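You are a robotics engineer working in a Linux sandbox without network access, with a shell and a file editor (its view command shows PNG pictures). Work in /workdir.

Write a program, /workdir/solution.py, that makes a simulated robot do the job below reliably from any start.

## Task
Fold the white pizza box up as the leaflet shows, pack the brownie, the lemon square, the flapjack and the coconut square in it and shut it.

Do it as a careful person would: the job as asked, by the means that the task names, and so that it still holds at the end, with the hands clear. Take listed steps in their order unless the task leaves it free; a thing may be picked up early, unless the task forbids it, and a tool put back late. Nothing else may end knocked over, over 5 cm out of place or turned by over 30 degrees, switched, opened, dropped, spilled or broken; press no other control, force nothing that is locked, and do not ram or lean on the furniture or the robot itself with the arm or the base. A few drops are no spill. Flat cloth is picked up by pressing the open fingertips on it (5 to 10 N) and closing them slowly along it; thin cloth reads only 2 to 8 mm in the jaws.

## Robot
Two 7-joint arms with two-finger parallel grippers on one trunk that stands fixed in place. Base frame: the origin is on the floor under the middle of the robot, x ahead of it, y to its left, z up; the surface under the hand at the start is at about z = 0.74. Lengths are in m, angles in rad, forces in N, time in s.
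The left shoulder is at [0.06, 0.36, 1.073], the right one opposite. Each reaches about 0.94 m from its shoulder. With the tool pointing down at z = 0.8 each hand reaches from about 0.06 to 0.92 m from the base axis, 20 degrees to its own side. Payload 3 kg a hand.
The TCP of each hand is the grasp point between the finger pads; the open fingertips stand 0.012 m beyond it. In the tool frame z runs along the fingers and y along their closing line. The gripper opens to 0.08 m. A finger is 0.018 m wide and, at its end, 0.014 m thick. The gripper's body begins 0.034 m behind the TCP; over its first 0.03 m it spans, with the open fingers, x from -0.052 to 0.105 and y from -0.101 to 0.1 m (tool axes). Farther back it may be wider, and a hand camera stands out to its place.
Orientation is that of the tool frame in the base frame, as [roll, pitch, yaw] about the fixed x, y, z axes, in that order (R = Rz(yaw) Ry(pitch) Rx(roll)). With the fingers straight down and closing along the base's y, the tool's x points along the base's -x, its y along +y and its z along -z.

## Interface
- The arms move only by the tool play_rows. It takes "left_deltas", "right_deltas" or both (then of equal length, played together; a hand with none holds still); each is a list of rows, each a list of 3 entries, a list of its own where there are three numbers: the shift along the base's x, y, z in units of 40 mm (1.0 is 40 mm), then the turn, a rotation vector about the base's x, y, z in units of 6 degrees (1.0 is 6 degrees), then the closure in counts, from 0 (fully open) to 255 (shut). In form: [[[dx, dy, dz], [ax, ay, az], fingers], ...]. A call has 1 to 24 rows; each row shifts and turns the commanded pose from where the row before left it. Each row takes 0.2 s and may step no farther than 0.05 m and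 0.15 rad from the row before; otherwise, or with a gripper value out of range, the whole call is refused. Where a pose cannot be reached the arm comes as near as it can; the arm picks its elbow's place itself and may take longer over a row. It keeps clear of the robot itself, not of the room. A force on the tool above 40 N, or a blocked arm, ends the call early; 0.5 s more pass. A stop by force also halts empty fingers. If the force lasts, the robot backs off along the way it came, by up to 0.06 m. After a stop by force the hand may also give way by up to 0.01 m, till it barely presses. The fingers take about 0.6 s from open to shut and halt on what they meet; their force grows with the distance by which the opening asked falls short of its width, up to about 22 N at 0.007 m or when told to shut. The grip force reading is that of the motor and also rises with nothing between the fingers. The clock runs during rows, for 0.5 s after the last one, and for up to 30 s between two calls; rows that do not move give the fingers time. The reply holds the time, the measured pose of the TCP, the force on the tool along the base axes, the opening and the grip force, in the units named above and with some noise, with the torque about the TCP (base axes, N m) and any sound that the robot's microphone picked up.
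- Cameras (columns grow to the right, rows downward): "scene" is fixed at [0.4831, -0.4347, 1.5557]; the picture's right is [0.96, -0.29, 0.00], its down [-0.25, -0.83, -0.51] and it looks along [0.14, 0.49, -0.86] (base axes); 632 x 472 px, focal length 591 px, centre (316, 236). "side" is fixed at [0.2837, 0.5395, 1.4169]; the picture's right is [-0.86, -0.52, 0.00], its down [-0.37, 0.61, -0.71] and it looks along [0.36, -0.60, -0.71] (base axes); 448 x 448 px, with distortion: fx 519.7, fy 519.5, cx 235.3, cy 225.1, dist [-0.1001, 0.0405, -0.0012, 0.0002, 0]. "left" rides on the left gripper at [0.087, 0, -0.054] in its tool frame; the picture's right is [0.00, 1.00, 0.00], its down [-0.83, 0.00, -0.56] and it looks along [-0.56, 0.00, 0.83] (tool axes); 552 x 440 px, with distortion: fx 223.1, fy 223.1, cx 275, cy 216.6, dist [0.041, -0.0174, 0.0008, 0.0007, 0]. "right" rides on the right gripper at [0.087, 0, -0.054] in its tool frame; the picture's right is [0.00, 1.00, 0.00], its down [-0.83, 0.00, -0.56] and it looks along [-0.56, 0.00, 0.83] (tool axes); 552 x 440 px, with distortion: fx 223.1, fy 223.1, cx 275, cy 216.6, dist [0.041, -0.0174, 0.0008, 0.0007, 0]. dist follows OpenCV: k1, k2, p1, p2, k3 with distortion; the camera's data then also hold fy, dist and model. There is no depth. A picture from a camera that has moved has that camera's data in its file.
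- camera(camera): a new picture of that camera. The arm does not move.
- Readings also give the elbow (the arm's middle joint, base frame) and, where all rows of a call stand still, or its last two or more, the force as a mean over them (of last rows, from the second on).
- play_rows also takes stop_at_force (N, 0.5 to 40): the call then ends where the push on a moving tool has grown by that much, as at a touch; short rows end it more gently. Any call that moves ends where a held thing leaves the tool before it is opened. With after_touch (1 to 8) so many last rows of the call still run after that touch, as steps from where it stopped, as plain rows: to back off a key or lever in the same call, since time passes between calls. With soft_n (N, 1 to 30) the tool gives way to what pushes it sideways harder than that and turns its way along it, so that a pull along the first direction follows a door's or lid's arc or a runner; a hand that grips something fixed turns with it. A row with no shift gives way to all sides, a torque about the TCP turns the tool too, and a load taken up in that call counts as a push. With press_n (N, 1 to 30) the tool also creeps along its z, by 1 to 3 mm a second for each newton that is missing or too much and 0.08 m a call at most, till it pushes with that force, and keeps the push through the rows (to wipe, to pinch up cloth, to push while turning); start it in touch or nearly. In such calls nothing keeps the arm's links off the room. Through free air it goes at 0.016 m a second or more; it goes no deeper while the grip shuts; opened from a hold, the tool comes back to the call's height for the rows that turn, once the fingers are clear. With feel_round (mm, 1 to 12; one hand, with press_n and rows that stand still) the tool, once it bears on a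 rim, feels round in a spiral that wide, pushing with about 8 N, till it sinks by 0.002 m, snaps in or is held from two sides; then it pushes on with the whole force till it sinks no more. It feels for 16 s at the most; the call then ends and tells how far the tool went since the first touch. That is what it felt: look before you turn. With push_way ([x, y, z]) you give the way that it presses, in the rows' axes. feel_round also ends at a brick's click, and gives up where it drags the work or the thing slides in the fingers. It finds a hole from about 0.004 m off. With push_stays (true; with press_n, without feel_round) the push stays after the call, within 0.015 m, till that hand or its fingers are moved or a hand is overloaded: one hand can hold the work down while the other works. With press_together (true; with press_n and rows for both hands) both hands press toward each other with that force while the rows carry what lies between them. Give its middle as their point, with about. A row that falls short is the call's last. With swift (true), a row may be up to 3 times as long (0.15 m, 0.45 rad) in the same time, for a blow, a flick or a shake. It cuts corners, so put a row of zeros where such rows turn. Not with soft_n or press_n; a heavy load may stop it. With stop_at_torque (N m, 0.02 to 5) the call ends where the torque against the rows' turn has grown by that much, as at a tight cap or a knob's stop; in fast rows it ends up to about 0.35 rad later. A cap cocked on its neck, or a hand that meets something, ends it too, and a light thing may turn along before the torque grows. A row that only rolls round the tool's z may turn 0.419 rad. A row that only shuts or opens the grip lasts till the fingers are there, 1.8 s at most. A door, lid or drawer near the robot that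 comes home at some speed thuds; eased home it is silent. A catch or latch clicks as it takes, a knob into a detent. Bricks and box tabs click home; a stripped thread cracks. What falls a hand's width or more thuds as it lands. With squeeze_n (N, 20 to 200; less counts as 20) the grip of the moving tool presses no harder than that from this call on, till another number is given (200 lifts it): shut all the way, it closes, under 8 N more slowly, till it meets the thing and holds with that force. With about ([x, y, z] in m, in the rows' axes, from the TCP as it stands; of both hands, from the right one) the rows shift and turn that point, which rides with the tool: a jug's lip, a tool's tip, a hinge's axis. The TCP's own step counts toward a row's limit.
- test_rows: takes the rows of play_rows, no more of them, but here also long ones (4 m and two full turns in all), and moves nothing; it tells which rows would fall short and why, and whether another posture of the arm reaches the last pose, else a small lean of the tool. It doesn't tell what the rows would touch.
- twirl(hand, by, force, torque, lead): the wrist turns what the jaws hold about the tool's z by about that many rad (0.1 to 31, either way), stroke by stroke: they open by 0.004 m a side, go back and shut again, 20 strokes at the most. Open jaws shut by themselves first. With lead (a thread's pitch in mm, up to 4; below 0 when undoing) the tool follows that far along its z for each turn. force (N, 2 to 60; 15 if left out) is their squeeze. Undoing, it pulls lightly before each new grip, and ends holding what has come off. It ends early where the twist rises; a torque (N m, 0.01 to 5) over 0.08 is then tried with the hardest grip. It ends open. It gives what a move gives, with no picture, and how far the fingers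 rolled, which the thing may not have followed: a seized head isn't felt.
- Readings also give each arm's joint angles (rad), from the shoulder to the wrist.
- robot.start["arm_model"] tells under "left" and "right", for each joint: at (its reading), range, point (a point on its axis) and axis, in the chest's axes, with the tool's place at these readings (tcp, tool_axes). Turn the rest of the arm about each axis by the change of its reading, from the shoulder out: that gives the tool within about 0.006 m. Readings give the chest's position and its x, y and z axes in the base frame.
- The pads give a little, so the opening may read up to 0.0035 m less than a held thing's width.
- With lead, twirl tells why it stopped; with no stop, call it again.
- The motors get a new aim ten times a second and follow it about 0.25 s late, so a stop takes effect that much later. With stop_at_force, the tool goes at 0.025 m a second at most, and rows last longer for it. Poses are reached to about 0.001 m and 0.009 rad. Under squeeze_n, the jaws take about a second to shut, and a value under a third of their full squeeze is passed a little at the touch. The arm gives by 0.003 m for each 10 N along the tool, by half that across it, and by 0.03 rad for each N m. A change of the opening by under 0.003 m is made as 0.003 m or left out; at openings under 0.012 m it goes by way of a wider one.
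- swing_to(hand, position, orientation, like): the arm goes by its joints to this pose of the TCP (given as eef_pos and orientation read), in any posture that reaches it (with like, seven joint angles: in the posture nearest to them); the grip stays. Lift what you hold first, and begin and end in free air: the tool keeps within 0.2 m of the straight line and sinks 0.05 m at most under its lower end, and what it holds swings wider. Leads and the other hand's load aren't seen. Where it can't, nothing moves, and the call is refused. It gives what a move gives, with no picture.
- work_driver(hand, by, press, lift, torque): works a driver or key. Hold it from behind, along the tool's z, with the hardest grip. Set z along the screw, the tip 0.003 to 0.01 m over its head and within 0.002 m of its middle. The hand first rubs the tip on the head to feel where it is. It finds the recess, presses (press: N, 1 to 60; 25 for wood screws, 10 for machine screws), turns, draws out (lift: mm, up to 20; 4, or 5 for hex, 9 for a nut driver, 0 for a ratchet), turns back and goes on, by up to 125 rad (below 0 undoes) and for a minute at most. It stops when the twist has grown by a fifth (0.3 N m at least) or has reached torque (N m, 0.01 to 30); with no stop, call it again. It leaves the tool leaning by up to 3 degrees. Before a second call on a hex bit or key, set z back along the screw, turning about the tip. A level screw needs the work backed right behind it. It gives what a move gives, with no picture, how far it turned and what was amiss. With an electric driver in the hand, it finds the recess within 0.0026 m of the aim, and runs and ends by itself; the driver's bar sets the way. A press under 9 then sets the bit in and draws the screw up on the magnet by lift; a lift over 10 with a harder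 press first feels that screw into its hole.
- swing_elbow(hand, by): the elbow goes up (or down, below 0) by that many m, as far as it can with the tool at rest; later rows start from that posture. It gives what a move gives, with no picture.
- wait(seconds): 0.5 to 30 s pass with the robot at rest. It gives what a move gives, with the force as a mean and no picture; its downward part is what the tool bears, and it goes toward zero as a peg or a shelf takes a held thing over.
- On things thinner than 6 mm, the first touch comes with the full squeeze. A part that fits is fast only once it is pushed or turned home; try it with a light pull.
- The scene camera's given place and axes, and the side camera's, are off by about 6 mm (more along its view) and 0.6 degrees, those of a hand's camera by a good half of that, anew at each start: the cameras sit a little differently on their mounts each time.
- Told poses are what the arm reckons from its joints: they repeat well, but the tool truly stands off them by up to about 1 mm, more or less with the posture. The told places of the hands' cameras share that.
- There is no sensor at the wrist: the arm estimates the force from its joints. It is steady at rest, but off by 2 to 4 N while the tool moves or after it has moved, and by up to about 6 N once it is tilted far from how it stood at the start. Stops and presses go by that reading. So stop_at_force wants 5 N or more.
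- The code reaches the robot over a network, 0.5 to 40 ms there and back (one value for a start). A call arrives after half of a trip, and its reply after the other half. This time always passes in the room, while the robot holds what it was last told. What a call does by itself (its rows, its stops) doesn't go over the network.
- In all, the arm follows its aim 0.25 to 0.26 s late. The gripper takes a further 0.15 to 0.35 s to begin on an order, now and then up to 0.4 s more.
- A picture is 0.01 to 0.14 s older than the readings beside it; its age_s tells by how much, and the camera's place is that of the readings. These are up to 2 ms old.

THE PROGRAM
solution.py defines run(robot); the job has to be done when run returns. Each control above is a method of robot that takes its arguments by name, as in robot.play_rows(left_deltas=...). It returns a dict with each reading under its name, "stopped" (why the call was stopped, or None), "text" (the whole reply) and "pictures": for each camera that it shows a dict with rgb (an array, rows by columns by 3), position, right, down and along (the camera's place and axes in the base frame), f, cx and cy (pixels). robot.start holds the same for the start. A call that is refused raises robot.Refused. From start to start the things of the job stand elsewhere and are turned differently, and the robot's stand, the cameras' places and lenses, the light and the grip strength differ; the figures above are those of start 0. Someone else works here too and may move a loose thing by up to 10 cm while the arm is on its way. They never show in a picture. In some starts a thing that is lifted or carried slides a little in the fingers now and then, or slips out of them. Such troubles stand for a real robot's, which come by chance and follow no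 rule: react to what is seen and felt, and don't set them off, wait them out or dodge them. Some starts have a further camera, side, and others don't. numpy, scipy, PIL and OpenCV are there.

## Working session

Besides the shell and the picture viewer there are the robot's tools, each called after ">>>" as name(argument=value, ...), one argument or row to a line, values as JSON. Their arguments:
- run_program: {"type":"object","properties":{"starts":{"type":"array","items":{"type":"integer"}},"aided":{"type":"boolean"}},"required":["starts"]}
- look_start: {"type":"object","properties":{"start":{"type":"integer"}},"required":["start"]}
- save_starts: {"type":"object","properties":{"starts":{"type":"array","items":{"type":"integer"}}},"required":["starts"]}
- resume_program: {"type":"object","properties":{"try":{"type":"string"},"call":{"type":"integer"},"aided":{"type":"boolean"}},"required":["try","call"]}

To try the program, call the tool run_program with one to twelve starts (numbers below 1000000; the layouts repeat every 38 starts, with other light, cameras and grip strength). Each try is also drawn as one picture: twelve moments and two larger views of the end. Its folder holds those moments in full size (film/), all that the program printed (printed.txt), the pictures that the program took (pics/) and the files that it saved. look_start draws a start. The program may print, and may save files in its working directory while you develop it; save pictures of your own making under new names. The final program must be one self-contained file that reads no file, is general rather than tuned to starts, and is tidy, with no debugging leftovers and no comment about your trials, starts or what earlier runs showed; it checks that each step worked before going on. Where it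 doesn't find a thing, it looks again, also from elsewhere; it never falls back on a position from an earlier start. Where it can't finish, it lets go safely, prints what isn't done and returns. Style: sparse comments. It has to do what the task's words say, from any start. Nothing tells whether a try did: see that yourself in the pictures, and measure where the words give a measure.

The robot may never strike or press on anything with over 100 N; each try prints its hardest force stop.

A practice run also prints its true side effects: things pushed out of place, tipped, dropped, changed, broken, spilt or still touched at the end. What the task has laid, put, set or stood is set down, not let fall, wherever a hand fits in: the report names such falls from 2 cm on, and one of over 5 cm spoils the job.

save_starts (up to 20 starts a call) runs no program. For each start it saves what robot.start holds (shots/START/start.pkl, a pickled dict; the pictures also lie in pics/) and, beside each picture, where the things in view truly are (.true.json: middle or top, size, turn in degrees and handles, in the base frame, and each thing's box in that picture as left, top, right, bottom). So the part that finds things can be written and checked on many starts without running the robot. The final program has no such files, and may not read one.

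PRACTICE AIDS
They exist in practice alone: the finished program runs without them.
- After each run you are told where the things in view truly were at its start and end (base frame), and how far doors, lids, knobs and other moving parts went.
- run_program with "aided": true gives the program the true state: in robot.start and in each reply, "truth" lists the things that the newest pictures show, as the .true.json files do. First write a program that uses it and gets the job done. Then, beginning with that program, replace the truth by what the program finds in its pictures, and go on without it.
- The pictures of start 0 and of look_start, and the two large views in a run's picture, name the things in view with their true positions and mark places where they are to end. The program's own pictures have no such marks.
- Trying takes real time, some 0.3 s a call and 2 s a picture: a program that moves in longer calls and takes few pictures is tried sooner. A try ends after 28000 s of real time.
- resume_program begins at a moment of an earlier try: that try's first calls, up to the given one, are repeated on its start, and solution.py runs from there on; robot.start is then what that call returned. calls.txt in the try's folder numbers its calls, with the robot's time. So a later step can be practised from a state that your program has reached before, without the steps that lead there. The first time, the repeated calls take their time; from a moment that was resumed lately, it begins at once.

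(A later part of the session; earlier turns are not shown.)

>>> run_program(
  starts=[200,201,202,203,204,205,206,207,208,209,210,211],
)

```text
start 200: the program ran to its end; ended at 654 s after 423 calls; force stops 0; side effects: none; picture: runs/091_start200/film.png
truly, at the start (base frame, m): white pizza box middle [0.618, 0.069, 0.741], turned -173.0 degrees; brownie middle [0.85, 0.17, 0.759], turned -92.0 degrees; white pizza box inside top [0.618, 0.067, 0.743], turned -173.0 degrees; lemon square middle [0.85, 0.088, 0.759], turned -88.0 degrees; flapjack middle [0.85, 0.006, 0.759], turned -93.0 degrees; coconut square middle [0.849, -0.076, 0.759], turned -90.0 degrees; white pizza box lid flap middle [0.658, -0.246, 0.741], turned to 0.0 degrees (shut 90.0, open 0.0); white pizza box lid middle [0.645, -0.146, 0.741], turned to 0.0 degrees (shut 90.0, open 0.0); white pizza box right lid wing middle [0.551, -0.161, 0.741], turned to 0.0 degrees (shut 90.0, open 0.0); white pizza box left lid wing middle [0.741, -0.137, 0.741], turned to 0.0 degrees (shut 90.0, open 0.0); blue lolly stick middle [0.613, 0.377, 0.797], turned -90.0 degrees; white pizza box back wall middle [0.632, -0.041, 0.741], turned to -0.0 degrees (shut 90.0, open 0.0); white pizza box right back ear middle [0.527, -0.054, 0.741], turned to 0.0 degrees (shut 90.0, open 0.0); purple lolly stick middle [0.688, 0.377, 0.797], turned -90.0 degrees; white pizza box left back ear middle [0.737, -0.027, 0.741], turned to 0.0 degrees (shut 90.0, open 0.0); white pizza box inner wall middle [0.598, 0.233, 0.741], turned to 0.0 degrees (shut 90.0, open 0.0)
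truly, at the end (base frame, m): white pizza box middle [0.592, 0.03, 0.741], turned -180.0 degrees; brownie middle [0.605, -0.018, 0.754], turned -180.0 degrees; white pizza box inside top [0.592, 0.028, 0.743], turned -180.0 degrees; lemon square middle [0.552, 0.011, 0.754], turned -89.0 degrees; flapjack middle [0.574, 0.073, 0.754], turned -179.0 degrees; coconut square middle [0.633, 0.053, 0.754], turned -90.0 degrees; white pizza box wall top middle [0.591, 0.113, 0.79], turned to 78.1 degrees (shut 90.0, open 0.0); white pizza box right front ear middle [0.539, 0.113, 0.766], turned to 89.6 degrees (shut 90.0, open 0.0); white pizza box lid flap middle [0.591, 0.105, 0.772], turned to 88.0 degrees (shut 90.0, open 0.0); white pizza box inner wall middle [0.591, 0.109, 0.767], turned to 100.9 degrees (shut 90.0, open 0.0); white pizza box front wall middle [0.591, 0.116, 0.766], turned to 89.5 degrees (shut 90.0, open 0.0); white pizza box lid middle [0.592, 0.023, 0.79], turned to 91.6 degrees (shut 90.0, open 0.0); white pizza box right back ear middle [0.537, -0.053, 0.766], turned to 91.1 degrees (shut 90.0, open 0.0); white pizza box back wall middle [0.592, -0.058, 0.766], turned to 87.7 degrees (shut 90.0, open 0.0); white pizza box right lid wing middle [0.515, 0.026, 0.772], turned to 89.3 degrees (shut 90.0, open 0.0); white pizza box right side middle [0.51, 0.029, 0.766], turned to 89.1 degrees (shut 90.0, open 0.0)
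truly, parts that move: white pizza box lid flap turns from 90 (shut) to 0 (open) degrees: 0 at the start, -0.1 to 109.9 on the way, 88 at the end; white pizza box lid turns from 90 (shut) to 0 (open) degrees: 0 at the start, -16.7 to 91.6 on the way, 91.6 at the end; white pizza box right lid wing turns from 90 (shut) to 0 (open) degrees: 0 at the start, -0.1 to 172 on the way, 89.3 at the end; white pizza box left lid wing turns from 90 (shut) to 0 (open) degrees: 0 at the start, 0 to 171.8 on the way, 95 at the end; white pizza box back wall turns from 90 (shut) to 0 (open) degrees: -0 at the start, -13.7 to 90.6 on the way, 87.7 at the end; white pizza box right back ear turns from 90 (shut) to 0 (open) degrees: 0 at the start, 0 to 166.6 on the way, 91.1 at the end; white pizza box left back ear turns from 90 (shut) to 0 (open) degrees: 0 at the start, -0.1 to 165 on the way, 91.4 at the end; white pizza box inner wall turns from 90 (shut) to 0 (open) degrees: 0 at the start, 0 to 136.7 on the way, 100.9 at the end

start 201: the program ran to its end; ended at 686 s after 415 calls; force stops 0; side effects: none; picture: runs/091_start201/film.png
truly, at the start (base frame, m): white pizza box middle [0.609, -0.023, 0.742], turned 2.0 degrees; brownie middle [0.794, 0.12, 0.759], turned -92.0 degrees; white pizza box inside top [0.609, -0.021, 0.743], turned 2.0 degrees; lemon square middle [0.793, 0.038, 0.759], turned -89.0 degrees; flapjack middle [0.791, -0.044, 0.759], turned -94.0 degrees; coconut square middle [0.79, -0.126, 0.759], turned -90.0 degrees; purple lolly stick middle [0.596, 0.334, 0.797], turned -84.0 degrees; blue lolly stick middle [0.522, 0.326, 0.797], turned -84.0 degrees; white pizza box inner wall middle [0.616, -0.188, 0.742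], turned to 0.1 degrees (shut 90.0, open 0.0); white pizza box wall top middle [0.615, -0.161, 0.742], turned to 0.1 degrees (shut 90.0, open 0.0); white pizza box left front ear middle [0.509, -0.14, 0.742], turned to 0.2 degrees (shut 90.0, open 0.0); white pizza box front wall middle [0.614, -0.134, 0.742], turned to 0.3 degrees (shut 90.0, open 0.0); green lolly stick middle [0.671, 0.342, 0.797], turned -84.0 degrees; white pizza box lid middle [0.6, 0.193, 0.744], turned to 1.0 degrees (shut 90.0, open 0.0); white pizza box left lid wing middle [0.504, 0.192, 0.744], turned to -0.0 degrees (shut 90.0, open 0.0); white pizza box lid flap middle [0.596, 0.294, 0.747], turned to 0.0 degrees (shut 90.0, open 0.0)
truly, at the end (base frame, m): white pizza box middle [0.525, -0.202, 0.741], turned -1.0 degrees; brownie middle [0.539, -0.152, 0.754], turned 180.0 degrees; white pizza box inside top [0.525, -0.2, 0.743], turned -1.0 degrees; lemon square middle [0.484, -0.184, 0.754], turned -90.0 degrees; flapjack middle [0.509, -0.249, 0.754], turned -1.0 degrees; coconut square middle [0.566, -0.224, 0.754], turned -90.0 degrees; white pizza box wall top middle [0.524, -0.286, 0.79], turned to 78.8 degrees (shut 90.0, open 0.0); white pizza box left front ear middle [0.472, -0.285, 0.766], turned to 89.6 degrees (shut 90.0, open 0.0); white pizza box lid flap middle [0.525, -0.278, 0.771], turned to 89.7 degrees (shut 90.0, open 0.0); white pizza box inner wall middle [0.525, -0.282, 0.767], turned to 100.2 degrees (shut 90.0, open 0.0); white pizza box front wall middle [0.524, -0.289, 0.766], turned to 89.5 degrees (shut 90.0, open 0.0); white pizza box lid middle [0.525, -0.197, 0.79], turned to 90.3 degrees (shut 90.0, open 0.0); white pizza box left back ear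 middle [0.471, -0.119, 0.766], turned to 91.5 degrees (shut 90.0, open 0.0); white pizza box left lid wing middle [0.448, -0.199, 0.771], turned to 89.0 degrees (shut 90.0, open 0.0); white pizza box back wall middle [0.526, -0.115, 0.766], turned to 89.4 degrees (shut 90.0, open 0.0); white pizza box left side middle [0.443, -0.201, 0.766], turned to 89.1 degrees (shut 90.0, open 0.0)
truly, parts that move: white pizza box inner wall turns from 90 (shut) to 0 (open) degrees: 0.1 at the start, 0.1 to 137.2 on the way, 100.2 at the end; white pizza box wall top turns from 90 (shut) to 0 (open) degrees: 0.1 at the start, 0.1 to 80.8 on the way, 78.8 at the end; white pizza box left front ear turns from 90 (shut) to 0 (open) degrees: 0.2 at the start, 0.1 to 162.4 on the way, 89.6 at the end; white pizza box front wall turns from 90 (shut) to 0 (open) degrees: 0.3 at the start, -0.2 to 90.6 on the way, 89.5 at the end; white pizza box lid turns from 90 (shut) to 0 (open) degrees: 1 at the start, -21.5 to 90.3 on the way, 90.3 at the end; white pizza box left lid wing turns from 90 (shut) to 0 (open) degrees: -0 at the start, -0.1 to 172 on the way, 89 at the end; white pizza box lid flap turns from 90 (shut) to 0 (open) degrees: 0 at the start, -0.1 to 107.6 on the way, 89.7 at the end; white pizza box right lid wing turns from 90 (shut) to 0 (open) degrees: -0 at the start, -0.4 to 166.3 on the way, 91.9 at the end

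start 202: the program ran to its end; ended at 701 s after 460 calls; force stops 0; side effects: none; picture: runs/091_start202/film.png
truly, at the start (base frame, m): white pizza box middle [0.67, 0.044, 0.741], turned 174.0 degrees; brownie middle [0.841, 0.038, 0.759], turned -94.0 degrees; white pizza box inside top [0.669, 0.042, 0.743], turned 174.0 degrees; lemon square middle [0.838, -0.044, 0.759], turned -90.0 degrees; flapjack middle [0.835, -0.125, 0.759], turned -95.0 degrees; coconut square middle [0.832, -0.207, 0.759], turned -92.0 degrees; blue lolly stick middle [0.613, 0.277, 0.797], turned -90.0 degrees; purple lolly stick middle [0.688, 0.277, 0.797], turned -90.0 degrees; orange lolly stick middle [0.613, 0.353, 0.797], turned -90.0 degrees; white pizza box right front ear middle [0.577, 0.167, 0.741], turned to -0.0 degrees (shut 90.0, open 0.0); white pizza box lid flap middle [0.635, -0.271, 0.741], turned to 0.0 degrees (shut 90.0, open 0.0); white pizza box lid middle [0.646, -0.171, 0.741], turned to 0.0 degrees (shut 90.0, open 0.0); white pizza box right lid wing middle [0.551, -0.164, 0.741], turned to 0.0 degrees (shut 90.0, open 0.0); yellow lolly stick middle [0.688, 0.353, 0.797], turned -90.0 degrees; stick holder middle [0.688, 0.315, 0.769], turned -90.0 degrees; green lolly stick middle [0.763, 0.277, 0.797], turned -90.0 degrees
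truly, at the end (base frame, m): white pizza box middle [0.572, -0.044, 0.741], turned -177.0 degrees; brownie middle [0.589, -0.096, 0.754], turned -177.0 degrees; white pizza box inside top [0.572, -0.045, 0.743], turned -177.0 degrees; lemon square middle [0.53, -0.064, 0.754], turned -87.0 degrees; flapjack middle [0.552, -0.004, 0.754], turned 3.0 degrees; coconut square middle [0.611, -0.021, 0.754], turned -87.0 degrees; white pizza box wall top middle [0.567, 0.04, 0.79], turned to 80.5 degrees (shut 90.0, open 0.0); white pizza box right front ear middle [0.515, 0.037, 0.766], turned to 89.6 degrees (shut 90.0, open 0.0); white pizza box lid flap middle [0.568, 0.032, 0.772], turned to 90.2 degrees (shut 90.0, open 0.0); white pizza box inner wall middle [0.568, 0.036, 0.767], turned to 98.6 degrees (shut 90.0, open 0.0); white pizza box front wall middle [0.567, 0.043, 0.766], turned to 89.5 degrees (shut 90.0, open 0.0); white pizza box lid middle [0.572, -0.049, 0.79], turned to 89.8 degrees (shut 90.0, open 0.0); white pizza box right back ear middle [0.521, -0.129, 0.766], turned to 91.3 degrees (shut 90.0, open 0.0); white pizza box right lid wing middle [0.495, -0.05, 0.772], turned to 90.3 degrees (shut 90.0, open 0.0); white pizza box back wall middle [0.577, -0.13, 0.766], turned to 89.6 degrees (shut 90.0, open 0.0); white pizza box right side middle [0.49, -0.048, 0.766], turned to 89.0 degrees (shut 90.0, open 0.0)
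truly, parts that move: white pizza box right front ear turns from 90 (shut) to 0 (open) degrees: -0 at the start, -0 to 163.2 on the way, 89.6 at the end; white pizza box lid flap turns from 90 (shut) to 0 (open) degrees: 0 at the start, -0.1 to 110.3 on the way, 90.2 at the end; white pizza box lid turns from 90 (shut) to 0 (open) degrees: 0 at the start, -8.1 to 89.8 on the way, 89.8 at the end; white pizza box right lid wing turns from 90 (shut) to 0 (open) degrees: 0 at the start, -0.1 to 170.8 on the way, 90.3 at the end; white pizza box inner wall turns from 90 (shut) to 0 (open) degrees: 0 at the start, 0 to 107.4 on the way, 98.6 at the end; white pizza box front wall turns from 90 (shut) to 0 (open) degrees: -0 at the start, -0 to 90.5 on the way, 89.5 at the end; white pizza box wall top turns from 90 (shut) to 0 (open) degrees: -0 at the start, -0 to 87.9 on the way, 80.5 at the end; white pizza box left lid wing turns from 90 (shut) to 0 (open) degrees: 0 at the start, -0.1 to 171.1 on the way, 94.3 at the end

start 203: the program ran to its end; ended at 645 s after 398 calls; force stops 0; side effects: none; picture: runs/091_start203/film.png
truly, at the start (base frame, m): white pizza box middle [0.615, 0.084, 0.741], turned 177.0 degrees; brownie middle [0.801, 0.123, 0.759], turned -92.0 degrees; white pizza box inside top [0.615, 0.082, 0.743], turned 177.0 degrees; lemon square middle [0.801, 0.041, 0.759], turned -88.0 degrees; flapjack middle [0.801, -0.041, 0.759], turned -93.0 degrees; coconut square middle [0.801, -0.123, 0.759], turned -89.0 degrees; blue lolly stick middle [0.563, 0.327, 0.797], turned -90.0 degrees; purple lolly stick middle [0.638, 0.327, 0.797], turned -90.0 degrees; orange lolly stick middle [0.563, 0.403, 0.797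], turned -90.0 degrees; green lolly stick middle [0.713, 0.327, 0.797], turned -90.0 degrees; yellow lolly stick middle [0.638, 0.403, 0.797], turned -90.0 degrees; stick holder middle [0.638, 0.365, 0.769], turned -90.0 degrees; white pizza box inner wall middle [0.624, 0.249, 0.741], turned to 0.0 degrees (shut 90.0, open 0.0); white pizza box wall top middle [0.622, 0.222, 0.741], turned to -0.0 degrees (shut 90.0, open 0.0); red lolly stick middle [0.713, 0.403, 0.797], turned -90.0 degrees; white pizza box lid flap middle [0.599, -0.233, 0.741], turned to 0.0 degrees (shut 90.0, open 0.0)
truly, at the end (base frame, m): white pizza box middle [0.542, -0.012, 0.741], turned -177.0 degrees; brownie middle [0.56, -0.061, 0.754], turned -177.0 degrees; white pizza box inside top [0.542, -0.014, 0.743], turned -177.0 degrees; lemon square middle [0.5, -0.034, 0.754], turned -87.0 degrees; flapjack middle [0.523, 0.03, 0.754], turned 2.0 degrees; coconut square middle [0.584, 0.012, 0.754], turned -87.0 degrees; white pizza box wall top middle [0.538, 0.072, 0.79], turned to 77.9 degrees (shut 90.0, open 0.0); white pizza box right front ear middle [0.485, 0.069, 0.766], turned to 89.6 degrees (shut 90.0, open 0.0); white pizza box lid flap middle [0.538, 0.064, 0.77], turned to 89.2 degrees (shut 90.0, open 0.0); white pizza box inner wall middle [0.538, 0.068, 0.767], turned to 101.0 degrees (shut 90.0, open 0.0); white pizza box front wall middle [0.538, 0.075, 0.766], turned to 89.5 degrees (shut 90.0, open 0.0); white pizza box lid middle [0.543, -0.017, 0.789], turned to 90.8 degrees (shut 90.0, open 0.0); white pizza box right back ear middle [0.492, -0.098, 0.766], turned to 90.5 degrees (shut 90.0, open 0.0); white pizza box back wall middle [0.547, -0.099, 0.766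], turned to 89.3 degrees (shut 90.0, open 0.0); white pizza box right lid wing middle [0.465, -0.018, 0.771], turned to 89.3 degrees (shut 90.0, open 0.0); white pizza box right side middle [0.46, -0.016, 0.766], turned to 89.1 degrees (shut 90.0, open 0.0)
truly, parts that move: white pizza box inner wall turns from 90 (shut) to 0 (open) degrees: 0 at the start, 0 to 135 on the way, 101 at the end; white pizza box wall top turns from 90 (shut) to 0 (open) degrees: -0 at the start, -0 to 79.9 on the way, 77.9 at the end; white pizza box lid flap turns from 90 (shut) to 0 (open) degrees: 0 at the start, -0.1 to 108.8 on the way, 89.2 at the end; white pizza box lid turns from 90 (shut) to 0 (open) degrees: 0 at the start, -20.6 to 90.8 on the way, 90.8 at the end; white pizza box front wall turns from 90 (shut) to 0 (open) degrees: -0 at the start, -0.2 to 90.6 on the way, 89.5 at the end; white pizza box right lid wing turns from 90 (shut) to 0 (open) degrees: 0 at the start, -0.1 to 169.3 on the way, 89.3 at the end; white pizza box left lid wing turns from 90 (shut) to 0 (open) degrees: 0 at the start, -0.1 to 170.5 on the way, 93.8 at the end; white pizza box back wall turns from 90 (shut) to 0 (open) degrees: -0 at the start, -15.1 to 90.6 on the way, 89.3 at the end

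start 204: the program ran to its end; ended at 709 s after 424 calls; force stops 0; side effects: none; picture: runs/091_start204/film.png
truly, at the start (base frame, m): white pizza box middle [0.621, -0.019, 0.742], turned 168.0 degrees; brownie middle [0.787, 0.015, 0.761], turned 87.0 degrees; white pizza box inside top [0.62, -0.02, 0.743], turned 168.0 degrees; lemon square middle [0.789, 0.097, 0.761], turned 91.0 degrees; flapjack middle [0.791, 0.179, 0.761], turned 85.0 degrees; coconut square middle [0.793, 0.261, 0.761], turned 89.0 degrees; white pizza box right lid wing middle [0.48, -0.212, 0.742], turned to 0.0 degrees (shut 90.0, open 0.0); white pizza box right back ear middle [0.494, -0.104, 0.742], turned to 0.0 degrees (shut 90.0, open 0.0); blue lolly stick middle [0.563, 0.377, 0.797], turned -90.0 degrees; white pizza box back wall middle [0.597, -0.127, 0.742], turned to -0.0 degrees (shut 90.0, open 0.0); white pizza box lid middle [0.574, -0.23, 0.742], turned to 0.0 degrees (shut 90.0, open 0.0); purple lolly stick middle [0.638, 0.377, 0.797], turned -90.0 degrees; orange lolly stick middle [0.563, 0.453, 0.797], turned -90.0 degrees; white pizza box right side middle [0.517, 0.004, 0.742], turned to 0.0 degrees (shut 90.0, open 0.0); white pizza box lid flap middle [0.552, -0.328, 0.742], turned to -0.0 degrees (shut 90.0, open 0.0); white pizza box left lid wing middle [0.667, -0.253, 0.742], turned to -0.0 degrees (shut 90.0, open 0.0)
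truly, at the end (base frame, m): white pizza box middle [0.537, -0.004, 0.741], turned -176.0 degrees; brownie middle [0.555, -0.052, 0.754], turned 4.0 degrees; white pizza box inside top [0.537, -0.005, 0.743], turned -176.0 degrees; lemon square middle [0.494, -0.024, 0.754], turned 94.0 degrees; flapjack middle [0.516, 0.038, 0.754], turned 4.0 degrees; coconut square middle [0.576, 0.022, 0.754], turned 94.0 degrees; white pizza box wall top middle [0.531, 0.08, 0.79], turned to 79.4 degrees (shut 90.0, open 0.0); white pizza box right front ear middle [0.479, 0.076, 0.766], turned to 89.6 degrees (shut 90.0, open 0.0); white pizza box lid flap middle [0.532, 0.072, 0.771], turned to 89.1 degrees (shut 90.0, open 0.0); white pizza box inner wall middle [0.531, 0.076, 0.767], turned to 99.6 degrees (shut 90.0, open 0.0); white pizza box front wall middle [0.531, 0.083, 0.766], turned to 89.5 degrees (shut 90.0, open 0.0); white pizza box lid middle [0.537, -0.01, 0.79], turned to 90.8 degrees (shut 90.0, open 0.0); white pizza box right back ear middle [0.488, -0.089, 0.766], turned to 93.1 degrees (shut 90.0, open 0.0); white pizza box back wall middle [0.543, -0.091, 0.766], turned to 88.8 degrees (shut 90.0, open 0.0); white pizza box right lid wing middle [0.46, -0.012, 0.771], turned to 89.3 degrees (shut 90.0, open 0.0); white pizza box right side middle [0.455, -0.009, 0.766], turned to 89.1 degrees (shut 90.0, open 0.0)
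truly, parts that move: white pizza box right lid wing turns from 90 (shut) to 0 (open) degrees: 0 at the start, -0.1 to 172 on the way, 89.3 at the end; white pizza box right back ear turns from 90 (shut) to 0 (open) degrees: 0 at the start, 0 to 166.6 on the way, 93.1 at the end; white pizza box back wall turns from 90 (shut) to 0 (open) degrees: -0 at the start, -14.7 to 90.7 on the way, 88.8 at the end; white pizza box lid turns from 90 (shut) to 0 (open) degrees: 0 at the start, -12.6 to 90.8 on the way, 90.8 at the end; white pizza box right side turns from 90 (shut) to 0 (open) degrees: 0 at the start, -0.7 to 92 on the way, 89.1 at the end; white pizza box lid flap turns from 90 (shut) to 0 (open) degrees: -0 at the start, -0 to 111.2 on the way, 89.1 at the end; white pizza box left lid wing turns from 90 (shut) to 0 (open) degrees: -0 at the start, -0.1 to 171.6 on the way, 94.6 at the end; white pizza box front wall turns from 90 (shut) to 0 (open) degrees: -0 at the start, -0.1 to 90.6 on the way, 89.5 at the end

start 205: the program ran to its end; ended at 669 s after 419 calls; force stops 0; side effects: none; picture: runs/091_start205/film.png
truly, at the start (base frame, m): white pizza box middle [0.57, 0.03, 0.741], turned 154.0 degrees; brownie middle [0.796, 0.121, 0.759], turned -92.0 degrees; white pizza box inside top [0.569, 0.028, 0.743], turned 154.0 degrees; lemon square middle [0.796, 0.039, 0.759], turned -88.0 degrees; flapjack middle [0.795, -0.043, 0.759], turned -94.0 degrees; coconut square middle [0.794, -0.125, 0.759], turned -90.0 degrees; white pizza box lid middle [0.476, -0.165, 0.741], turned to 0.0 degrees (shut 90.0, open 0.0); white pizza box left lid wing middle [0.561, -0.209, 0.741], turned to 0.0 degrees (shut 90.0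, open 0.0); white pizza box lid flap middle [0.432, -0.256, 0.741], turned to 0.0 degrees (shut 90.0, open 0.0); white pizza box right lid wing middle [0.389, -0.126, 0.741], turned to 0.0 degrees (shut 90.0, open 0.0); blue lolly stick middle [0.563, 0.327, 0.797], turned -90.0 degrees; white pizza box back wall middle [0.522, -0.07, 0.741], turned to -0.0 degrees (shut 90.0, open 0.0); white pizza box left back ear middle [0.617, -0.115, 0.741], turned to 0.0 degrees (shut 90.0, open 0.0); purple lolly stick middle [0.638, 0.327, 0.797], turned -90.0 degrees; white pizza box right back ear middle [0.427, -0.024, 0.741], turned to 0.0 degrees (shut 90.0, open 0.0); orange lolly stick middle [0.563, 0.403, 0.797], turned -90.0 degrees
truly, at the end (base frame, m): white pizza box middle [0.538, -0.018, 0.741], turned -176.0 degrees; brownie middle [0.556, -0.069, 0.754], turned -176.0 degrees; white pizza box inside top [0.538, -0.02, 0.743], turned -176.0 degrees; lemon square middle [0.498, -0.039, 0.754], turned -86.0 degrees; flapjack middle [0.518, 0.021, 0.754], turned 4.0 degrees; coconut square middle [0.577, 0.004, 0.754], turned -86.0 degrees; white pizza box wall top middle [0.532, 0.065, 0.79], turned to 77.2 degrees (shut 90.0, open 0.0); white pizza box right front ear middle [0.479, 0.061, 0.766], turned to 89.6 degrees (shut 90.0, open 0.0); white pizza box lid flap middle [0.532, 0.057, 0.772], turned to 89.3 degrees (shut 90.0, open 0.0); white pizza box inner wall middle [0.532, 0.061, 0.767], turned to 101.7 degrees (shut 90.0, open 0.0); white pizza box front wall middle [0.532, 0.068, 0.766], turned to 89.6 degrees (shut 90.0, open 0.0); white pizza box lid middle [0.538, -0.024, 0.79], turned to 90.5 degrees (shut 90.0, open 0.0); white pizza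 box right back ear middle [0.489, -0.104, 0.766], turned to 91.9 degrees (shut 90.0, open 0.0); white pizza box back wall middle [0.544, -0.105, 0.766], turned to 88.8 degrees (shut 90.0, open 0.0); white pizza box right lid wing middle [0.461, -0.026, 0.772], turned to 89.4 degrees (shut 90.0, open 0.0); white pizza box right side middle [0.456, -0.024, 0.766], turned to 89.0 degrees (shut 90.0, open 0.0)
truly, parts that move: white pizza box lid turns from 90 (shut) to 0 (open) degrees: 0 at the start, -13.7 to 90.5 on the way, 90.5 at the end; white pizza box left lid wing turns from 90 (shut) to 0 (open) degrees: 0 at the start, -0.1 to 170.8 on the way, 93.9 at the end; white pizza box lid flap turns from 90 (shut) to 0 (open) degrees: 0 at the start, -0.1 to 109.9 on the way, 89.3 at the end; white pizza box right lid wing turns from 90 (shut) to 0 (open) degrees: 0 at the start, -0.1 to 172 on the way, 89.4 at the end; white pizza box back wall turns from 90 (shut) to 0 (open) degrees: -0 at the start, -13.6 to 90.7 on the way, 88.8 at the end; white pizza box left back ear turns from 90 (shut) to 0 (open) degrees: 0 at the start, -0.1 to 163.6 on the way, 89.5 at the end; white pizza box right back ear turns from 90 (shut) to 0 (open) degrees: 0 at the start, 0 to 166.5 on the way, 91.9 at the end; white pizza box inner wall turns from 90 (shut) to 0 (open) degrees: -0 at the start, -0 to 135.6 on the way, 101.7 at the end

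start 206: the program ran to its end; ended at 681 s after 420 calls; force stops 0; side effects: none; picture: runs/091_start206/film.png
truly, at the start (base frame, m): white pizza box middle [0.615, 0.062, 0.742], turned 167.0 degrees; brownie middle [0.797, 0.153, 0.759], turned -95.0 degrees; white pizza box inside top [0.614, 0.06, 0.743], turned 167.0 degrees; lemon square middle [0.793, 0.071, 0.759], turned -91.0 degrees; flapjack middle [0.788, -0.011, 0.759], turned -96.0 degrees; coconut square middle [0.783, -0.093, 0.759], turned -93.0 degrees; blue lolly stick middle [0.563, 0.377, 0.797], turned -90.0 degrees; purple lolly stick middle [0.638, 0.377, 0.797], turned -90.0 degrees; white pizza box lid middle [0.567, -0.149, 0.741], turned to 0.0 degrees (shut 90.0, open 0.0); white pizza box left lid wing middle [0.66, -0.173, 0.741], turned to 0.0 degrees (shut 90.0, open 0.0); white pizza box lid flap middle [0.545, -0.247, 0.741], turned to 0.0 degrees (shut 90.0, open 0.0); orange lolly stick middle [0.563, 0.453, 0.797], turned -90.0 degrees; white pizza box back wall middle [0.59, -0.046, 0.742], turned to -0.0 degrees (shut 90.0, open 0.0); white pizza box right lid wing middle [0.473, -0.131, 0.741], turned to 0.0 degrees (shut 90.0, open 0.0); white pizza box left back ear middle [0.693, -0.069, 0.742], turned to 0.0 degrees (shut 90.0, open 0.0); green lolly stick middle [0.713, 0.377, 0.797], turned -90.0 degrees
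truly, at the end (base frame, m): white pizza box middle [0.53, -0.002, 0.741], turned -176.0 degrees; brownie middle [0.548, -0.052, 0.754], turned -177.0 degrees; white pizza box inside top [0.53, -0.004, 0.743], turned -176.0 degrees; lemon square middle [0.489, -0.024, 0.754], turned -86.0 degrees; flapjack middle [0.51, 0.036, 0.754], turned 3.0 degrees; coconut square middle [0.57, 0.022, 0.754], turned -87.0 degrees; white pizza box wall top middle [0.525, 0.081, 0.79], turned to 77.0 degrees (shut 90.0, open 0.0); white pizza box right front ear middle [0.472, 0.077, 0.766], turned to 89.6 degrees (shut 90.0, open 0.0); white pizza box lid flap middle [0.525, 0.073, 0.772], turned to 89.5 degrees (shut 90.0, open 0.0); white pizza box inner wall middle [0.525, 0.077, 0.767], turned to 101.9 degrees (shut 90.0, open 0.0); white pizza box front wall middle [0.525, 0.084, 0.766], turned to 89.6 degrees (shut 90.0, open 0.0); white pizza box lid middle [0.53, -0.008, 0.791], turned to 90.3 degrees (shut 90.0, open 0.0); white pizza box right back ear middle [0.48, -0.088, 0.766], turned to 92.1 degrees (shut 90.0, open 0.0); white pizza box right lid wing middle [0.453, -0.01, 0.772], turned to 89.7 degrees (shut 90.0, open 0.0); white pizza box back wall middle [0.535, -0.089, 0.766], turned to 88.9 degrees (shut 90.0, open 0.0); white pizza box right side middle [0.448, -0.008, 0.766], turned to 89.0 degrees (shut 90.0, open 0.0)
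truly, parts that move: white pizza box lid turns from 90 (shut) to 0 (open) degrees: 0 at the start, -9.2 to 90.3 on the way, 90.3 at the end; white pizza box left lid wing turns from 90 (shut) to 0 (open) degrees: 0 at the start, 0 to 171 on the way, 94.1 at the end; white pizza box lid flap turns from 90 (shut) to 0 (open) degrees: 0 at the start, -0.1 to 111.2 on the way, 89.5 at the end; white pizza box back wall turns from 90 (shut) to 0 (open) degrees: -0 at the start, -13.1 to 90.6 on the way, 88.9 at the end; white pizza box right lid wing turns from 90 (shut) to 0 (open) degrees: 0 at the start, -0.1 to 172 on the way, 89.7 at the end; white pizza box left back ear turns from 90 (shut) to 0 (open) degrees: 0 at the start, -0.1 to 163.9 on the way, 89.5 at the end; white pizza box inner wall turns from 90 (shut) to 0 (open) degrees: 0 at the start, 0 to 137.5 on the way, 101.9 at the end; white pizza box wall top turns from 90 (shut) to 0 (open) degrees: 0 at the start, 0 to 80 on the way, 77 at the end

start 207: the program ran to its end; ended at 680 s after 423 calls; force stops 0; side effects: none; picture: runs/091_start207/film.png
truly, at the start (base frame, m): white pizza box middle [0.642, 0.058, 0.741], turned -173.0 degrees; brownie middle [0.835, -0.003, 0.759], turned -91.0 degrees; white pizza box inside top [0.643, 0.056, 0.743], turned -173.0 degrees; lemon square middle [0.835, -0.085, 0.759], turned -88.0 degrees; flapjack middle [0.836, -0.167, 0.759], turned -93.0 degrees; coconut square middle [0.836, -0.249, 0.759], turned -89.0 degrees; blue lolly stick middle [0.613, 0.277, 0.797], turned -90.0 degrees; purple lolly stick middle [0.688, 0.277, 0.797], turned -90.0 degrees; green lolly stick middle [0.763, 0.277, 0.797], turned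 -90.0 degrees; white pizza box front wall middle [0.628, 0.168, 0.741], turned to -0.0 degrees (shut 90.0, open 0.0); white pizza box wall top middle [0.625, 0.195, 0.741], turned to -0.0 degrees (shut 90.0, open 0.0); white pizza box inner wall middle [0.621, 0.222, 0.741], turned to 0.0 degrees (shut 90.0, open 0.0); orange lolly stick middle [0.613, 0.353, 0.797], turned -90.0 degrees; yellow lolly stick middle [0.688, 0.353, 0.797], turned -90.0 degrees; white pizza box left front ear middle [0.733, 0.183, 0.741], turned to -0.0 degrees (shut 90.0, open 0.0); stick holder middle [0.688, 0.315, 0.769], turned -90.0 degrees
truly, at the end (base frame, m): white pizza box middle [0.572, -0.042, 0.741], turned -176.0 degrees; brownie middle [0.59, -0.094, 0.754], turned 4.0 degrees; white pizza box inside top [0.572, -0.044, 0.743], turned -176.0 degrees; lemon square middle [0.53, -0.062, 0.754], turned -86.0 degrees; flapjack middle [0.551, -0.003, 0.754], turned 4.0 degrees; coconut square middle [0.611, -0.018, 0.754], turned -86.0 degrees; white pizza box wall top middle [0.566, 0.041, 0.79], turned to 78.9 degrees (shut 90.0, open 0.0); white pizza box right front ear middle [0.513, 0.037, 0.766], turned to 89.6 degrees (shut 90.0, open 0.0); white pizza box lid flap middle [0.567, 0.033, 0.771], turned to 88.0 degrees (shut 90.0, open 0.0); white pizza box inner wall middle [0.566, 0.037, 0.767], turned to 100.1 degrees (shut 90.0, open 0.0); white pizza box front wall middle [0.566, 0.044, 0.766], turned to 89.5 degrees (shut 90.0, open 0.0); white pizza box lid middle [0.573, -0.049, 0.79], turned to 91.7 degrees (shut 90.0, open 0.0); white pizza box right back ear middle [0.524, -0.129, 0.766], turned to 92.0 degrees (shut 90.0, open 0.0); white pizza box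 right lid wing middle [0.496, -0.052, 0.772], turned to 89.5 degrees (shut 90.0, open 0.0); white pizza box back wall middle [0.579, -0.13, 0.766], turned to 87.8 degrees (shut 90.0, open 0.0); white pizza box right side middle [0.491, -0.049, 0.766], turned to 89.1 degrees (shut 90.0, open 0.0)
truly, parts that move: white pizza box front wall turns from 90 (shut) to 0 (open) degrees: -0 at the start, -0.1 to 90.5 on the way, 89.5 at the end; white pizza box wall top turns from 90 (shut) to 0 (open) degrees: -0 at the start, -0 to 90.6 on the way, 78.9 at the end; white pizza box inner wall turns from 90 (shut) to 0 (open) degrees: 0 at the start, 0 to 109.3 on the way, 100.1 at the end; white pizza box left front ear turns from 90 (shut) to 0 (open) degrees: -0 at the start, -0.1 to 160.9 on the way, 89.6 at the end; white pizza box lid flap turns from 90 (shut) to 0 (open) degrees: 0 at the start, -0.1 to 109.8 on the way, 88 at the end; white pizza box lid turns from 90 (shut) to 0 (open) degrees: 0 at the start, -7.2 to 91.7 on the way, 91.7 at the end; white pizza box left lid wing turns from 90 (shut) to 0 (open) degrees: 0 at the start, -0.1 to 171.1 on the way, 94.4 at the end; white pizza box back wall turns from 90 (shut) to 0 (open) degrees: -0 at the start, -10.6 to 90.7 on the way, 87.8 at the end

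start 208: the program ran to its end; ended at 680 s after 412 calls; force stops 0; side effects: none; picture: runs/091_start208/film.png
truly, at the start (base frame, m): white pizza box middle [0.549, 0.034, 0.742], turned -176.0 degrees; brownie middle [0.763, 0.112, 0.759], turned -86.0 degrees; white pizza box inside top [0.549, 0.032, 0.743], turned -176.0 degrees; lemon square middle [0.771, 0.031, 0.759], turned -82.0 degrees; flapjack middle [0.78, -0.051, 0.759], turned -87.0 degrees; coconut square middle [0.788, -0.132, 0.759], turned -84.0 degrees; purple lolly stick middle [0.638, 0.327, 0.797], turned -90.0 degrees; blue lolly stick middle [0.563, 0.327, 0.797], turned -90.0 degrees; green lolly stick middle [0.713, 0.327, 0.797], turned -90.0 degrees; yellow lolly stick middle [0.638, 0.403, 0.797], turned -90.0 degrees; orange lolly stick middle [0.563, 0.403, 0.797], turned -90.0 degrees; white pizza box right lid wing middle [0.47, -0.192, 0.741], turned to 0.0 degrees (shut 90.0, open 0.0); red lolly stick middle [0.713, 0.403, 0.797], turned -90.0 degrees; stick holder middle [0.638, 0.365, 0.769], turned -90.0 degrees; white pizza box lid middle [0.565, -0.182, 0.741], turned to 0.1 degrees (shut 90.0, open 0.0); white pizza box lid flap middle [0.572, -0.283, 0.741], turned to -0.0 degrees (shut 90.0, open 0.0)
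truly, at the end (base frame, m): white pizza box middle [0.58, -0.012, 0.741], turned 180.0 degrees; brownie middle [0.594, -0.062, 0.754], turned 179.0 degrees; white pizza box inside top [0.58, -0.014, 0.743], turned 180.0 degrees; lemon square middle [0.536, -0.03, 0.754], turned -90.0 degrees; flapjack middle [0.563, 0.029, 0.754], turned 0.0 degrees; coconut square middle [0.622, 0.01, 0.754], turned -90.0 degrees; white pizza box wall top middle [0.58, 0.071, 0.79], turned to 78.1 degrees (shut 90.0, open 0.0); white pizza box right front ear middle [0.527, 0.071, 0.766], turned to 89.6 degrees (shut 90.0, open 0.0); white pizza box lid flap middle [0.58, 0.064, 0.771], turned to 89.5 degrees (shut 90.0, open 0.0); white pizza box inner wall middle [0.58, 0.067, 0.767], turned to 100.9 degrees (shut 90.0, open 0.0); white pizza box front wall middle [0.58, 0.075, 0.766], turned to 89.5 degrees (shut 90.0, open 0.0); white pizza box lid middle [0.58, -0.018, 0.79], turned to 90.5 degrees (shut 90.0, open 0.0); white pizza box right back ear middle [0.525, -0.095, 0.766], turned to 90.0 degrees (shut 90.0, open 0.0); white pizza box right lid wing middle [0.502, -0.015, 0.771], turned to 89.1 degrees (shut 90.0, open 0.0); white pizza box back wall middle [0.579, -0.099, 0.766], turned to 89.2 degrees (shut 90.0, open 0.0); white pizza box right side middle [0.498, -0.012, 0.766], turned to 89.1 degrees (shut 90.0, open 0.0)
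truly, parts that move: white pizza box right lid wing turns from 90 (shut) to 0 (open) degrees: 0 at the start, -0.1 to 172 on the way, 89.1 at the end; white pizza box lid turns from 90 (shut) to 0 (open) degrees: 0.1 at the start, -16.6 to 90.5 on the way, 90.5 at the end; white pizza box lid flap turns from 90 (shut) to 0 (open) degrees: -0 at the start, -0.1 to 109.5 on the way, 89.5 at the end; white pizza box inner wall turns from 90 (shut) to 0 (open) degrees: 0 at the start, 0 to 135.1 on the way, 100.9 at the end; white pizza box front wall turns from 90 (shut) to 0 (open) degrees: 0 at the start, -0.1 to 90.7 on the way, 89.5 at the end; white pizza box wall top turns from 90 (shut) to 0 (open) degrees: 0 at the start, 0 to 80.6 on the way, 78.1 at the end; white pizza box left lid wing turns from 90 (shut) to 0 (open) degrees: 0 at the start, -0.1 to 168 on the way, 92.8 at the end; white pizza box left front ear turns from 90 (shut) to 0 (open) degrees: 0 at the start, -0.1 to 159.1 on the way, 89.6 at the end

start 209: the program ran to its end; ended at 695 s after 451 calls; force stops 0; side effects: none; picture: runs/091_start209/film.png
truly, at the start (base frame, m): white pizza box middle [0.627, -0.068, 0.741], turned 157.0 degrees; brownie middle [0.844, 0.077, 0.759], turned -92.0 degrees; white pizza box inside top [0.626, -0.07, 0.743], turned 157.0 degrees; lemon square middle [0.844, -0.005, 0.759], turned -88.0 degrees; flapjack middle [0.844, -0.087, 0.759], turned -93.0 degrees; coconut square middle [0.845, -0.169, 0.759], turned -89.0 degrees; blue lolly stick middle [0.613, 0.277, 0.797], turned -90.0 degrees; purple lolly stick middle [0.688, 0.277, 0.797], turned -90.0 degrees; orange lolly stick middle [0.613, 0.353, 0.797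], turned -90.0 degrees; white pizza box lid middle [0.543, -0.267, 0.741], turned to -0.0 degrees (shut 90.0, open 0.0); white pizza box lid flap middle [0.503, -0.36, 0.741], turned to 0.0 degrees (shut 90.0, open 0.0); yellow lolly stick middle [0.688, 0.353, 0.797], turned -90.0 degrees; white pizza box right lid wing middle [0.453, -0.233, 0.741], turned to 0.0 degrees (shut 90.0, open 0.0); green lolly stick middle [0.763, 0.277, 0.797], turned -90.0 degrees; white pizza box left lid wing middle [0.629, -0.308, 0.741], turned to 0.0 degrees (shut 90.0, open 0.0); stick holder middle [0.688, 0.315, 0.769], turned -90.0 degrees
truly, at the end (base frame, m): white pizza box middle [0.578, -0.041, 0.741], turned -176.0 degrees; brownie middle [0.596, -0.093, 0.754], turned -176.0 degrees; white pizza box inside top [0.578, -0.043, 0.743], turned -176.0 degrees; lemon square middle [0.542, -0.063, 0.754], turned -86.0 degrees; flapjack middle [0.558, -0.002, 0.754], turned 4.0 degrees; coconut square middle [0.618, -0.018, 0.754], turned -86.0 degrees; white pizza box wall top middle [0.572, 0.042, 0.79], turned to 78.8 degrees (shut 90.0, open 0.0); white pizza box right front ear middle [0.519, 0.038, 0.766], turned to 89.6 degrees (shut 90.0, open 0.0); white pizza box lid flap middle [0.572, 0.034, 0.772], turned to 88.4 degrees (shut 90.0, open 0.0); white pizza box inner wall middle [0.572, 0.038, 0.767], turned to 100.2 degrees (shut 90.0, open 0.0); white pizza box front wall middle [0.572, 0.045, 0.766], turned to 89.5 degrees (shut 90.0, open 0.0); white pizza box lid middle [0.578, -0.048, 0.79], turned to 91.3 degrees (shut 90.0, open 0.0); white pizza box right back ear middle [0.529, -0.127, 0.766], turned to 91.2 degrees (shut 90.0, open 0.0); white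 pizza box right lid wing middle [0.501, -0.05, 0.772], turned to 89.6 degrees (shut 90.0, open 0.0); white pizza box back wall middle [0.584, -0.128, 0.766], turned to 88.1 degrees (shut 90.0, open 0.0); white pizza box right side middle [0.496, -0.047, 0.766], turned to 89.0 degrees (shut 90.0, open 0.0)
truly, parts that move: white pizza box lid turns from 90 (shut) to 0 (open) degrees: -0 at the start, -13.1 to 91.3 on the way, 91.3 at the end; white pizza box lid flap turns from 90 (shut) to 0 (open) degrees: 0 at the start, -0.1 to 110 on the way, 88.4 at the end; white pizza box right lid wing turns from 90 (shut) to 0 (open) degrees: 0 at the start, -0.1 to 172 on the way, 89.6 at the end; white pizza box left lid wing turns from 90 (shut) to 0 (open) degrees: 0 at the start, 0 to 167 on the way, 92.2 at the end; white pizza box left back ear turns from 90 (shut) to 0 (open) degrees: 0 at the start, 0 to 164.6 on the way, 91.5 at the end; white pizza box front wall turns from 90 (shut) to 0 (open) degrees: -0 at the start, -0.2 to 90.6 on the way, 89.5 at the end; white pizza box wall top turns from 90 (shut) to 0 (open) degrees: -0 at the start, -0 to 80.5 on the way, 78.8 at the end; white pizza box inner wall turns from 90 (shut) to 0 (open) degrees: 0 at the start, 0 to 136.6 on the way, 100.2 at the end

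start 210: the program ran to its end; ended at 669 s after 442 calls; force stops 0; side effects: none; picture: runs/091_start210/film.png
truly, at the start (base frame, m): white pizza box middle [0.645, -0.042, 0.741], turned 164.0 degrees; brownie middle [0.845, 0.179, 0.759], turned -90.0 degrees; white pizza box inside top [0.644, -0.044, 0.743], turned 164.0 degrees; lemon square middle [0.847, 0.097, 0.759], turned -87.0 degrees; flapjack middle [0.848, 0.015, 0.759], turned -92.0 degrees; coconut square middle [0.85, -0.067, 0.759], turned -88.0 degrees; blue lolly stick middle [0.613, 0.377, 0.797], turned -90.0 degrees; purple lolly stick middle [0.688, 0.377, 0.797], turned -90.0 degrees; orange lolly stick middle [0.613, 0.453, 0.797], turned -90.0 degrees; yellow lolly stick middle [0.688, 0.453, 0.797], turned -90.0 degrees; green lolly stick middle [0.763, 0.377, 0.797], turned -90.0 degrees; stick holder middle [0.688, 0.415, 0.769], turned -90.0 degrees; red lolly stick middle [0.763, 0.453, 0.797], turned -90.0 degrees; white pizza box lid middle [0.584, -0.25, 0.741], turned to 0.0 degrees (shut 90.0, open 0.0); white pizza box right lid wing middle [0.491, -0.226, 0.741], turned to 0.0 degrees (shut 90.0, open 0.0); white pizza box back wall middle [0.613, -0.149, 0.741], turned to 0.0 degrees (shut 90.0, open 0.0)
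truly, at the end (base frame, m): white pizza box middle [0.59, -0.02, 0.741], turned -180.0 degrees; brownie middle [0.606, -0.069, 0.754], turned -180.0 degrees; white pizza box inside top [0.59, -0.021, 0.743], turned -180.0 degrees; lemon square middle [0.549, -0.039, 0.754], turned -90.0 degrees; flapjack middle [0.574, 0.02, 0.754], turned -180.0 degrees; coconut square middle [0.632, 0.003, 0.754], turned -90.0 degrees; white pizza box wall top middle [0.59, 0.064, 0.79], turned to 82.0 degrees (shut 90.0, open 0.0); white pizza box right front ear middle [0.538, 0.064, 0.766], turned to 89.6 degrees (shut 90.0, open 0.0); white pizza box lid flap middle [0.59, 0.056, 0.771], turned to 88.3 degrees (shut 90.0, open 0.0); white pizza box inner wall middle [0.59, 0.06, 0.767], turned to 97.1 degrees (shut 90.0, open 0.0); white pizza box front wall middle [0.59, 0.067, 0.766], turned to 89.5 degrees (shut 90.0, open 0.0); white pizza box lid middle [0.59, -0.026, 0.79], turned to 91.5 degrees (shut 90.0, open 0.0); white pizza box right back ear middle [0.536, -0.102, 0.766], turned to 91.0 degrees (shut 90.0, open 0.0); white pizza box right lid wing middle [0.513, -0.023, 0.771], turned to 89.6 degrees (shut 90.0, open 0.0); white pizza box back wall middle [0.591, -0.107, 0.766], turned to 88.3 degrees (shut 90.0, open 0.0); white pizza box right side middle [0.509, -0.02, 0.766], turned to 89.1 degrees (shut 90.0, open 0.0)
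truly, parts that move: white pizza box lid turns from 90 (shut) to 0 (open) degrees: 0 at the start, -10.9 to 91.5 on the way, 91.5 at the end; white pizza box right lid wing turns from 90 (shut) to 0 (open) degrees: 0 at the start, -0.1 to 172 on the way, 89.6 at the end; white pizza box back wall turns from 90 (shut) to 0 (open) degrees: 0 at the start, -12.7 to 90.7 on the way, 88.3 at the end; white pizza box lid flap turns from 90 (shut) to 0 (open) degrees: 0 at the start, -0.1 to 112.1 on the way, 88.3 at the end; white pizza box left lid wing turns from 90 (shut) to 0 (open) degrees: 0 at the start, -0.1 to 169.5 on the way, 93.6 at the end; white pizza box front wall turns from 90 (shut) to 0 (open) degrees: -0 at the start, -0.1 to 90.6 on the way, 89.5 at the end; white pizza box wall top turns from 90 (shut) to 0 (open) degrees: 0 at the start, 0 to 83.5 on the way, 82 at the end; white pizza box inner wall turns from 90 (shut) to 0 (open) degrees: 0 at the start, 0 to 134.1 on the way, 97.1 at the end

start 211: the program ran to its end; ended at 683 s after 398 calls; force stops 0; side effects: none; picture: runs/091_start211/film.png
truly, at the start (base frame, m): white pizza box middle [0.559, -0.015, 0.742], turned 177.0 degrees; brownie middle [0.766, -0.078, 0.759], turned -96.0 degrees; white pizza box inside top [0.558, -0.017, 0.743], turned 177.0 degrees; lemon square middle [0.76, -0.16, 0.759], turned -92.0 degrees; flapjack middle [0.753, -0.242, 0.759], turned -98.0 degrees; coconut square middle [0.747, -0.323, 0.759], turned -94.0 degrees; blue lolly stick middle [0.563, 0.227, 0.797], turned -90.0 degrees; purple lolly stick middle [0.638, 0.227, 0.797], turned -90.0 degrees; orange lolly stick middle [0.563, 0.303, 0.797], turned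 -90.0 degrees; white pizza box inner wall middle [0.568, 0.15, 0.742], turned to 0.0 degrees (shut 90.0, open 0.0); white pizza box wall top middle [0.566, 0.123, 0.742], turned to 0.0 degrees (shut 90.0, open 0.0); white pizza box front wall middle [0.565, 0.096, 0.742], turned to 0.0 degrees (shut 90.0, open 0.0); yellow lolly stick middle [0.638, 0.303, 0.797], turned -90.0 degrees; stick holder middle [0.638, 0.265, 0.769], turned -90.0 degrees; green lolly stick middle [0.713, 0.227, 0.797], turned -90.0 degrees; white pizza box right front ear middle [0.459, 0.103, 0.742], turned to 0.0 degrees (shut 90.0, open 0.0)
truly, at the end (base frame, m): white pizza box middle [0.519, -0.091, 0.741], turned 180.0 degrees; brownie middle [0.533, -0.142, 0.754], turned 0.0 degrees; white pizza box inside top [0.519, -0.093, 0.743], turned 180.0 degrees; lemon square middle [0.478, -0.109, 0.754], turned -91.0 degrees; flapjack middle [0.501, -0.051, 0.754], turned -1.0 degrees; coconut square middle [0.56, -0.068, 0.754], turned -90.0 degrees; white pizza box wall top middle [0.519, -0.008, 0.79], turned to 80.8 degrees (shut 90.0, open 0.0); white pizza box right front ear middle [0.467, -0.008, 0.766], turned to 89.6 degrees (shut 90.0, open 0.0); white pizza box lid flap middle [0.519, -0.016, 0.771], turned to 88.8 degrees (shut 90.0, open 0.0); white pizza box inner wall middle [0.519, -0.012, 0.767], turned to 98.3 degrees (shut 90.0, open 0.0); white pizza box front wall middle [0.519, -0.005, 0.766], turned to 89.5 degrees (shut 90.0, open 0.0); white pizza box lid middle [0.519, -0.098, 0.79], turned to 91.0 degrees (shut 90.0, open 0.0); white pizza box right back ear middle [0.464, -0.173, 0.766], turned to 92.6 degrees (shut 90.0, open 0.0); white pizza box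 right lid wing middle [0.442, -0.094, 0.772], turned to 89.7 degrees (shut 90.0, open 0.0); white pizza box back wall middle [0.519, -0.179, 0.766], turned to 88.5 degrees (shut 90.0, open 0.0); white pizza box right side middle [0.437, -0.091, 0.766], turned to 89.0 degrees (shut 90.0, open 0.0)
truly, parts that move: white pizza box inner wall turns from 90 (shut) to 0 (open) degrees: 0 at the start, 0 to 108.2 on the way, 98.3 at the end; white pizza box wall top turns from 90 (shut) to 0 (open) degrees: 0 at the start, 0 to 97.7 on the way, 80.8 at the end; white pizza box front wall turns from 90 (shut) to 0 (open) degrees: 0 at the start, -0.1 to 90.2 on the way, 89.5 at the end; white pizza box right front ear turns from 90 (shut) to 0 (open) degrees: 0 at the start, 0 to 162.6 on the way, 89.6 at the end; white pizza box left lid wing turns from 90 (shut) to 0 (open) degrees: 0 at the start, -0.4 to 172 on the way, 95.1 at the end; white pizza box lid flap turns from 90 (shut) to 0 (open) degrees: -0 at the start, -0.1 to 110.8 on the way, 88.8 at the end; white pizza box lid turns from 90 (shut) to 0 (open) degrees: 0.1 at the start, -20.9 to 91 on the way, 91 at the end; white pizza box right lid wing turns from 90 (shut) to 0 (open) degrees: 0 at the start, -0.1 to 172 on the way, 89.7 at the end
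```

```bash
cd /workdir && for d in runs/091_*; do echo "$d: $(cat $d/printed.txt | head -3)"; done; ls runs/091_start200; head -c 600 runs/091_start200/calls.txt
```

```text
runs/091_start200: 
runs/091_start201: 
runs/091_start202: 
runs/091_start203: 
runs/091_start204: 
runs/091_start205: 
runs/091_start206: 
runs/091_start207: 
runs/091_start208: 
runs/091_start209: 
runs/091_start210: 
runs/091_start211: 
calls.txt
film
film.png
pics
printed.txt
solution.py
1 1.6 s play_rows
2 5.0 s swing_to
3 8.4 s swing_to
4 8.4 s camera
5 8.5 s camera
6 13.8 s play_rows
7 14.5 s play_rows
8 14.6 s camera
9 14.7 s camera
10 17.7 s play_rows
11 17.8 s camera
12 17.8 s camera
13 22.7 s play_rows
14 24.0 s play_rows
15 25.2 s play_rows
16 26.8 s play_rows
17 31.7 s play_rows
18 33.8 s wait
19 35.1 s play_rows
20 37.8 s play_rows
21 41.8 s play_rows
22 42.6 s play_rows
23 44.6 s swing_to
24 44.6 s camera
25 44.7 s camera
26 47.3 s play_rows
27 48.7 s swing_to
28 50.8 s swing_to
29 50.9 s camera
30 50.9 s camera
31 58.8 s play_rows
32 60.1 s play_rows
33 62.7 s play
```

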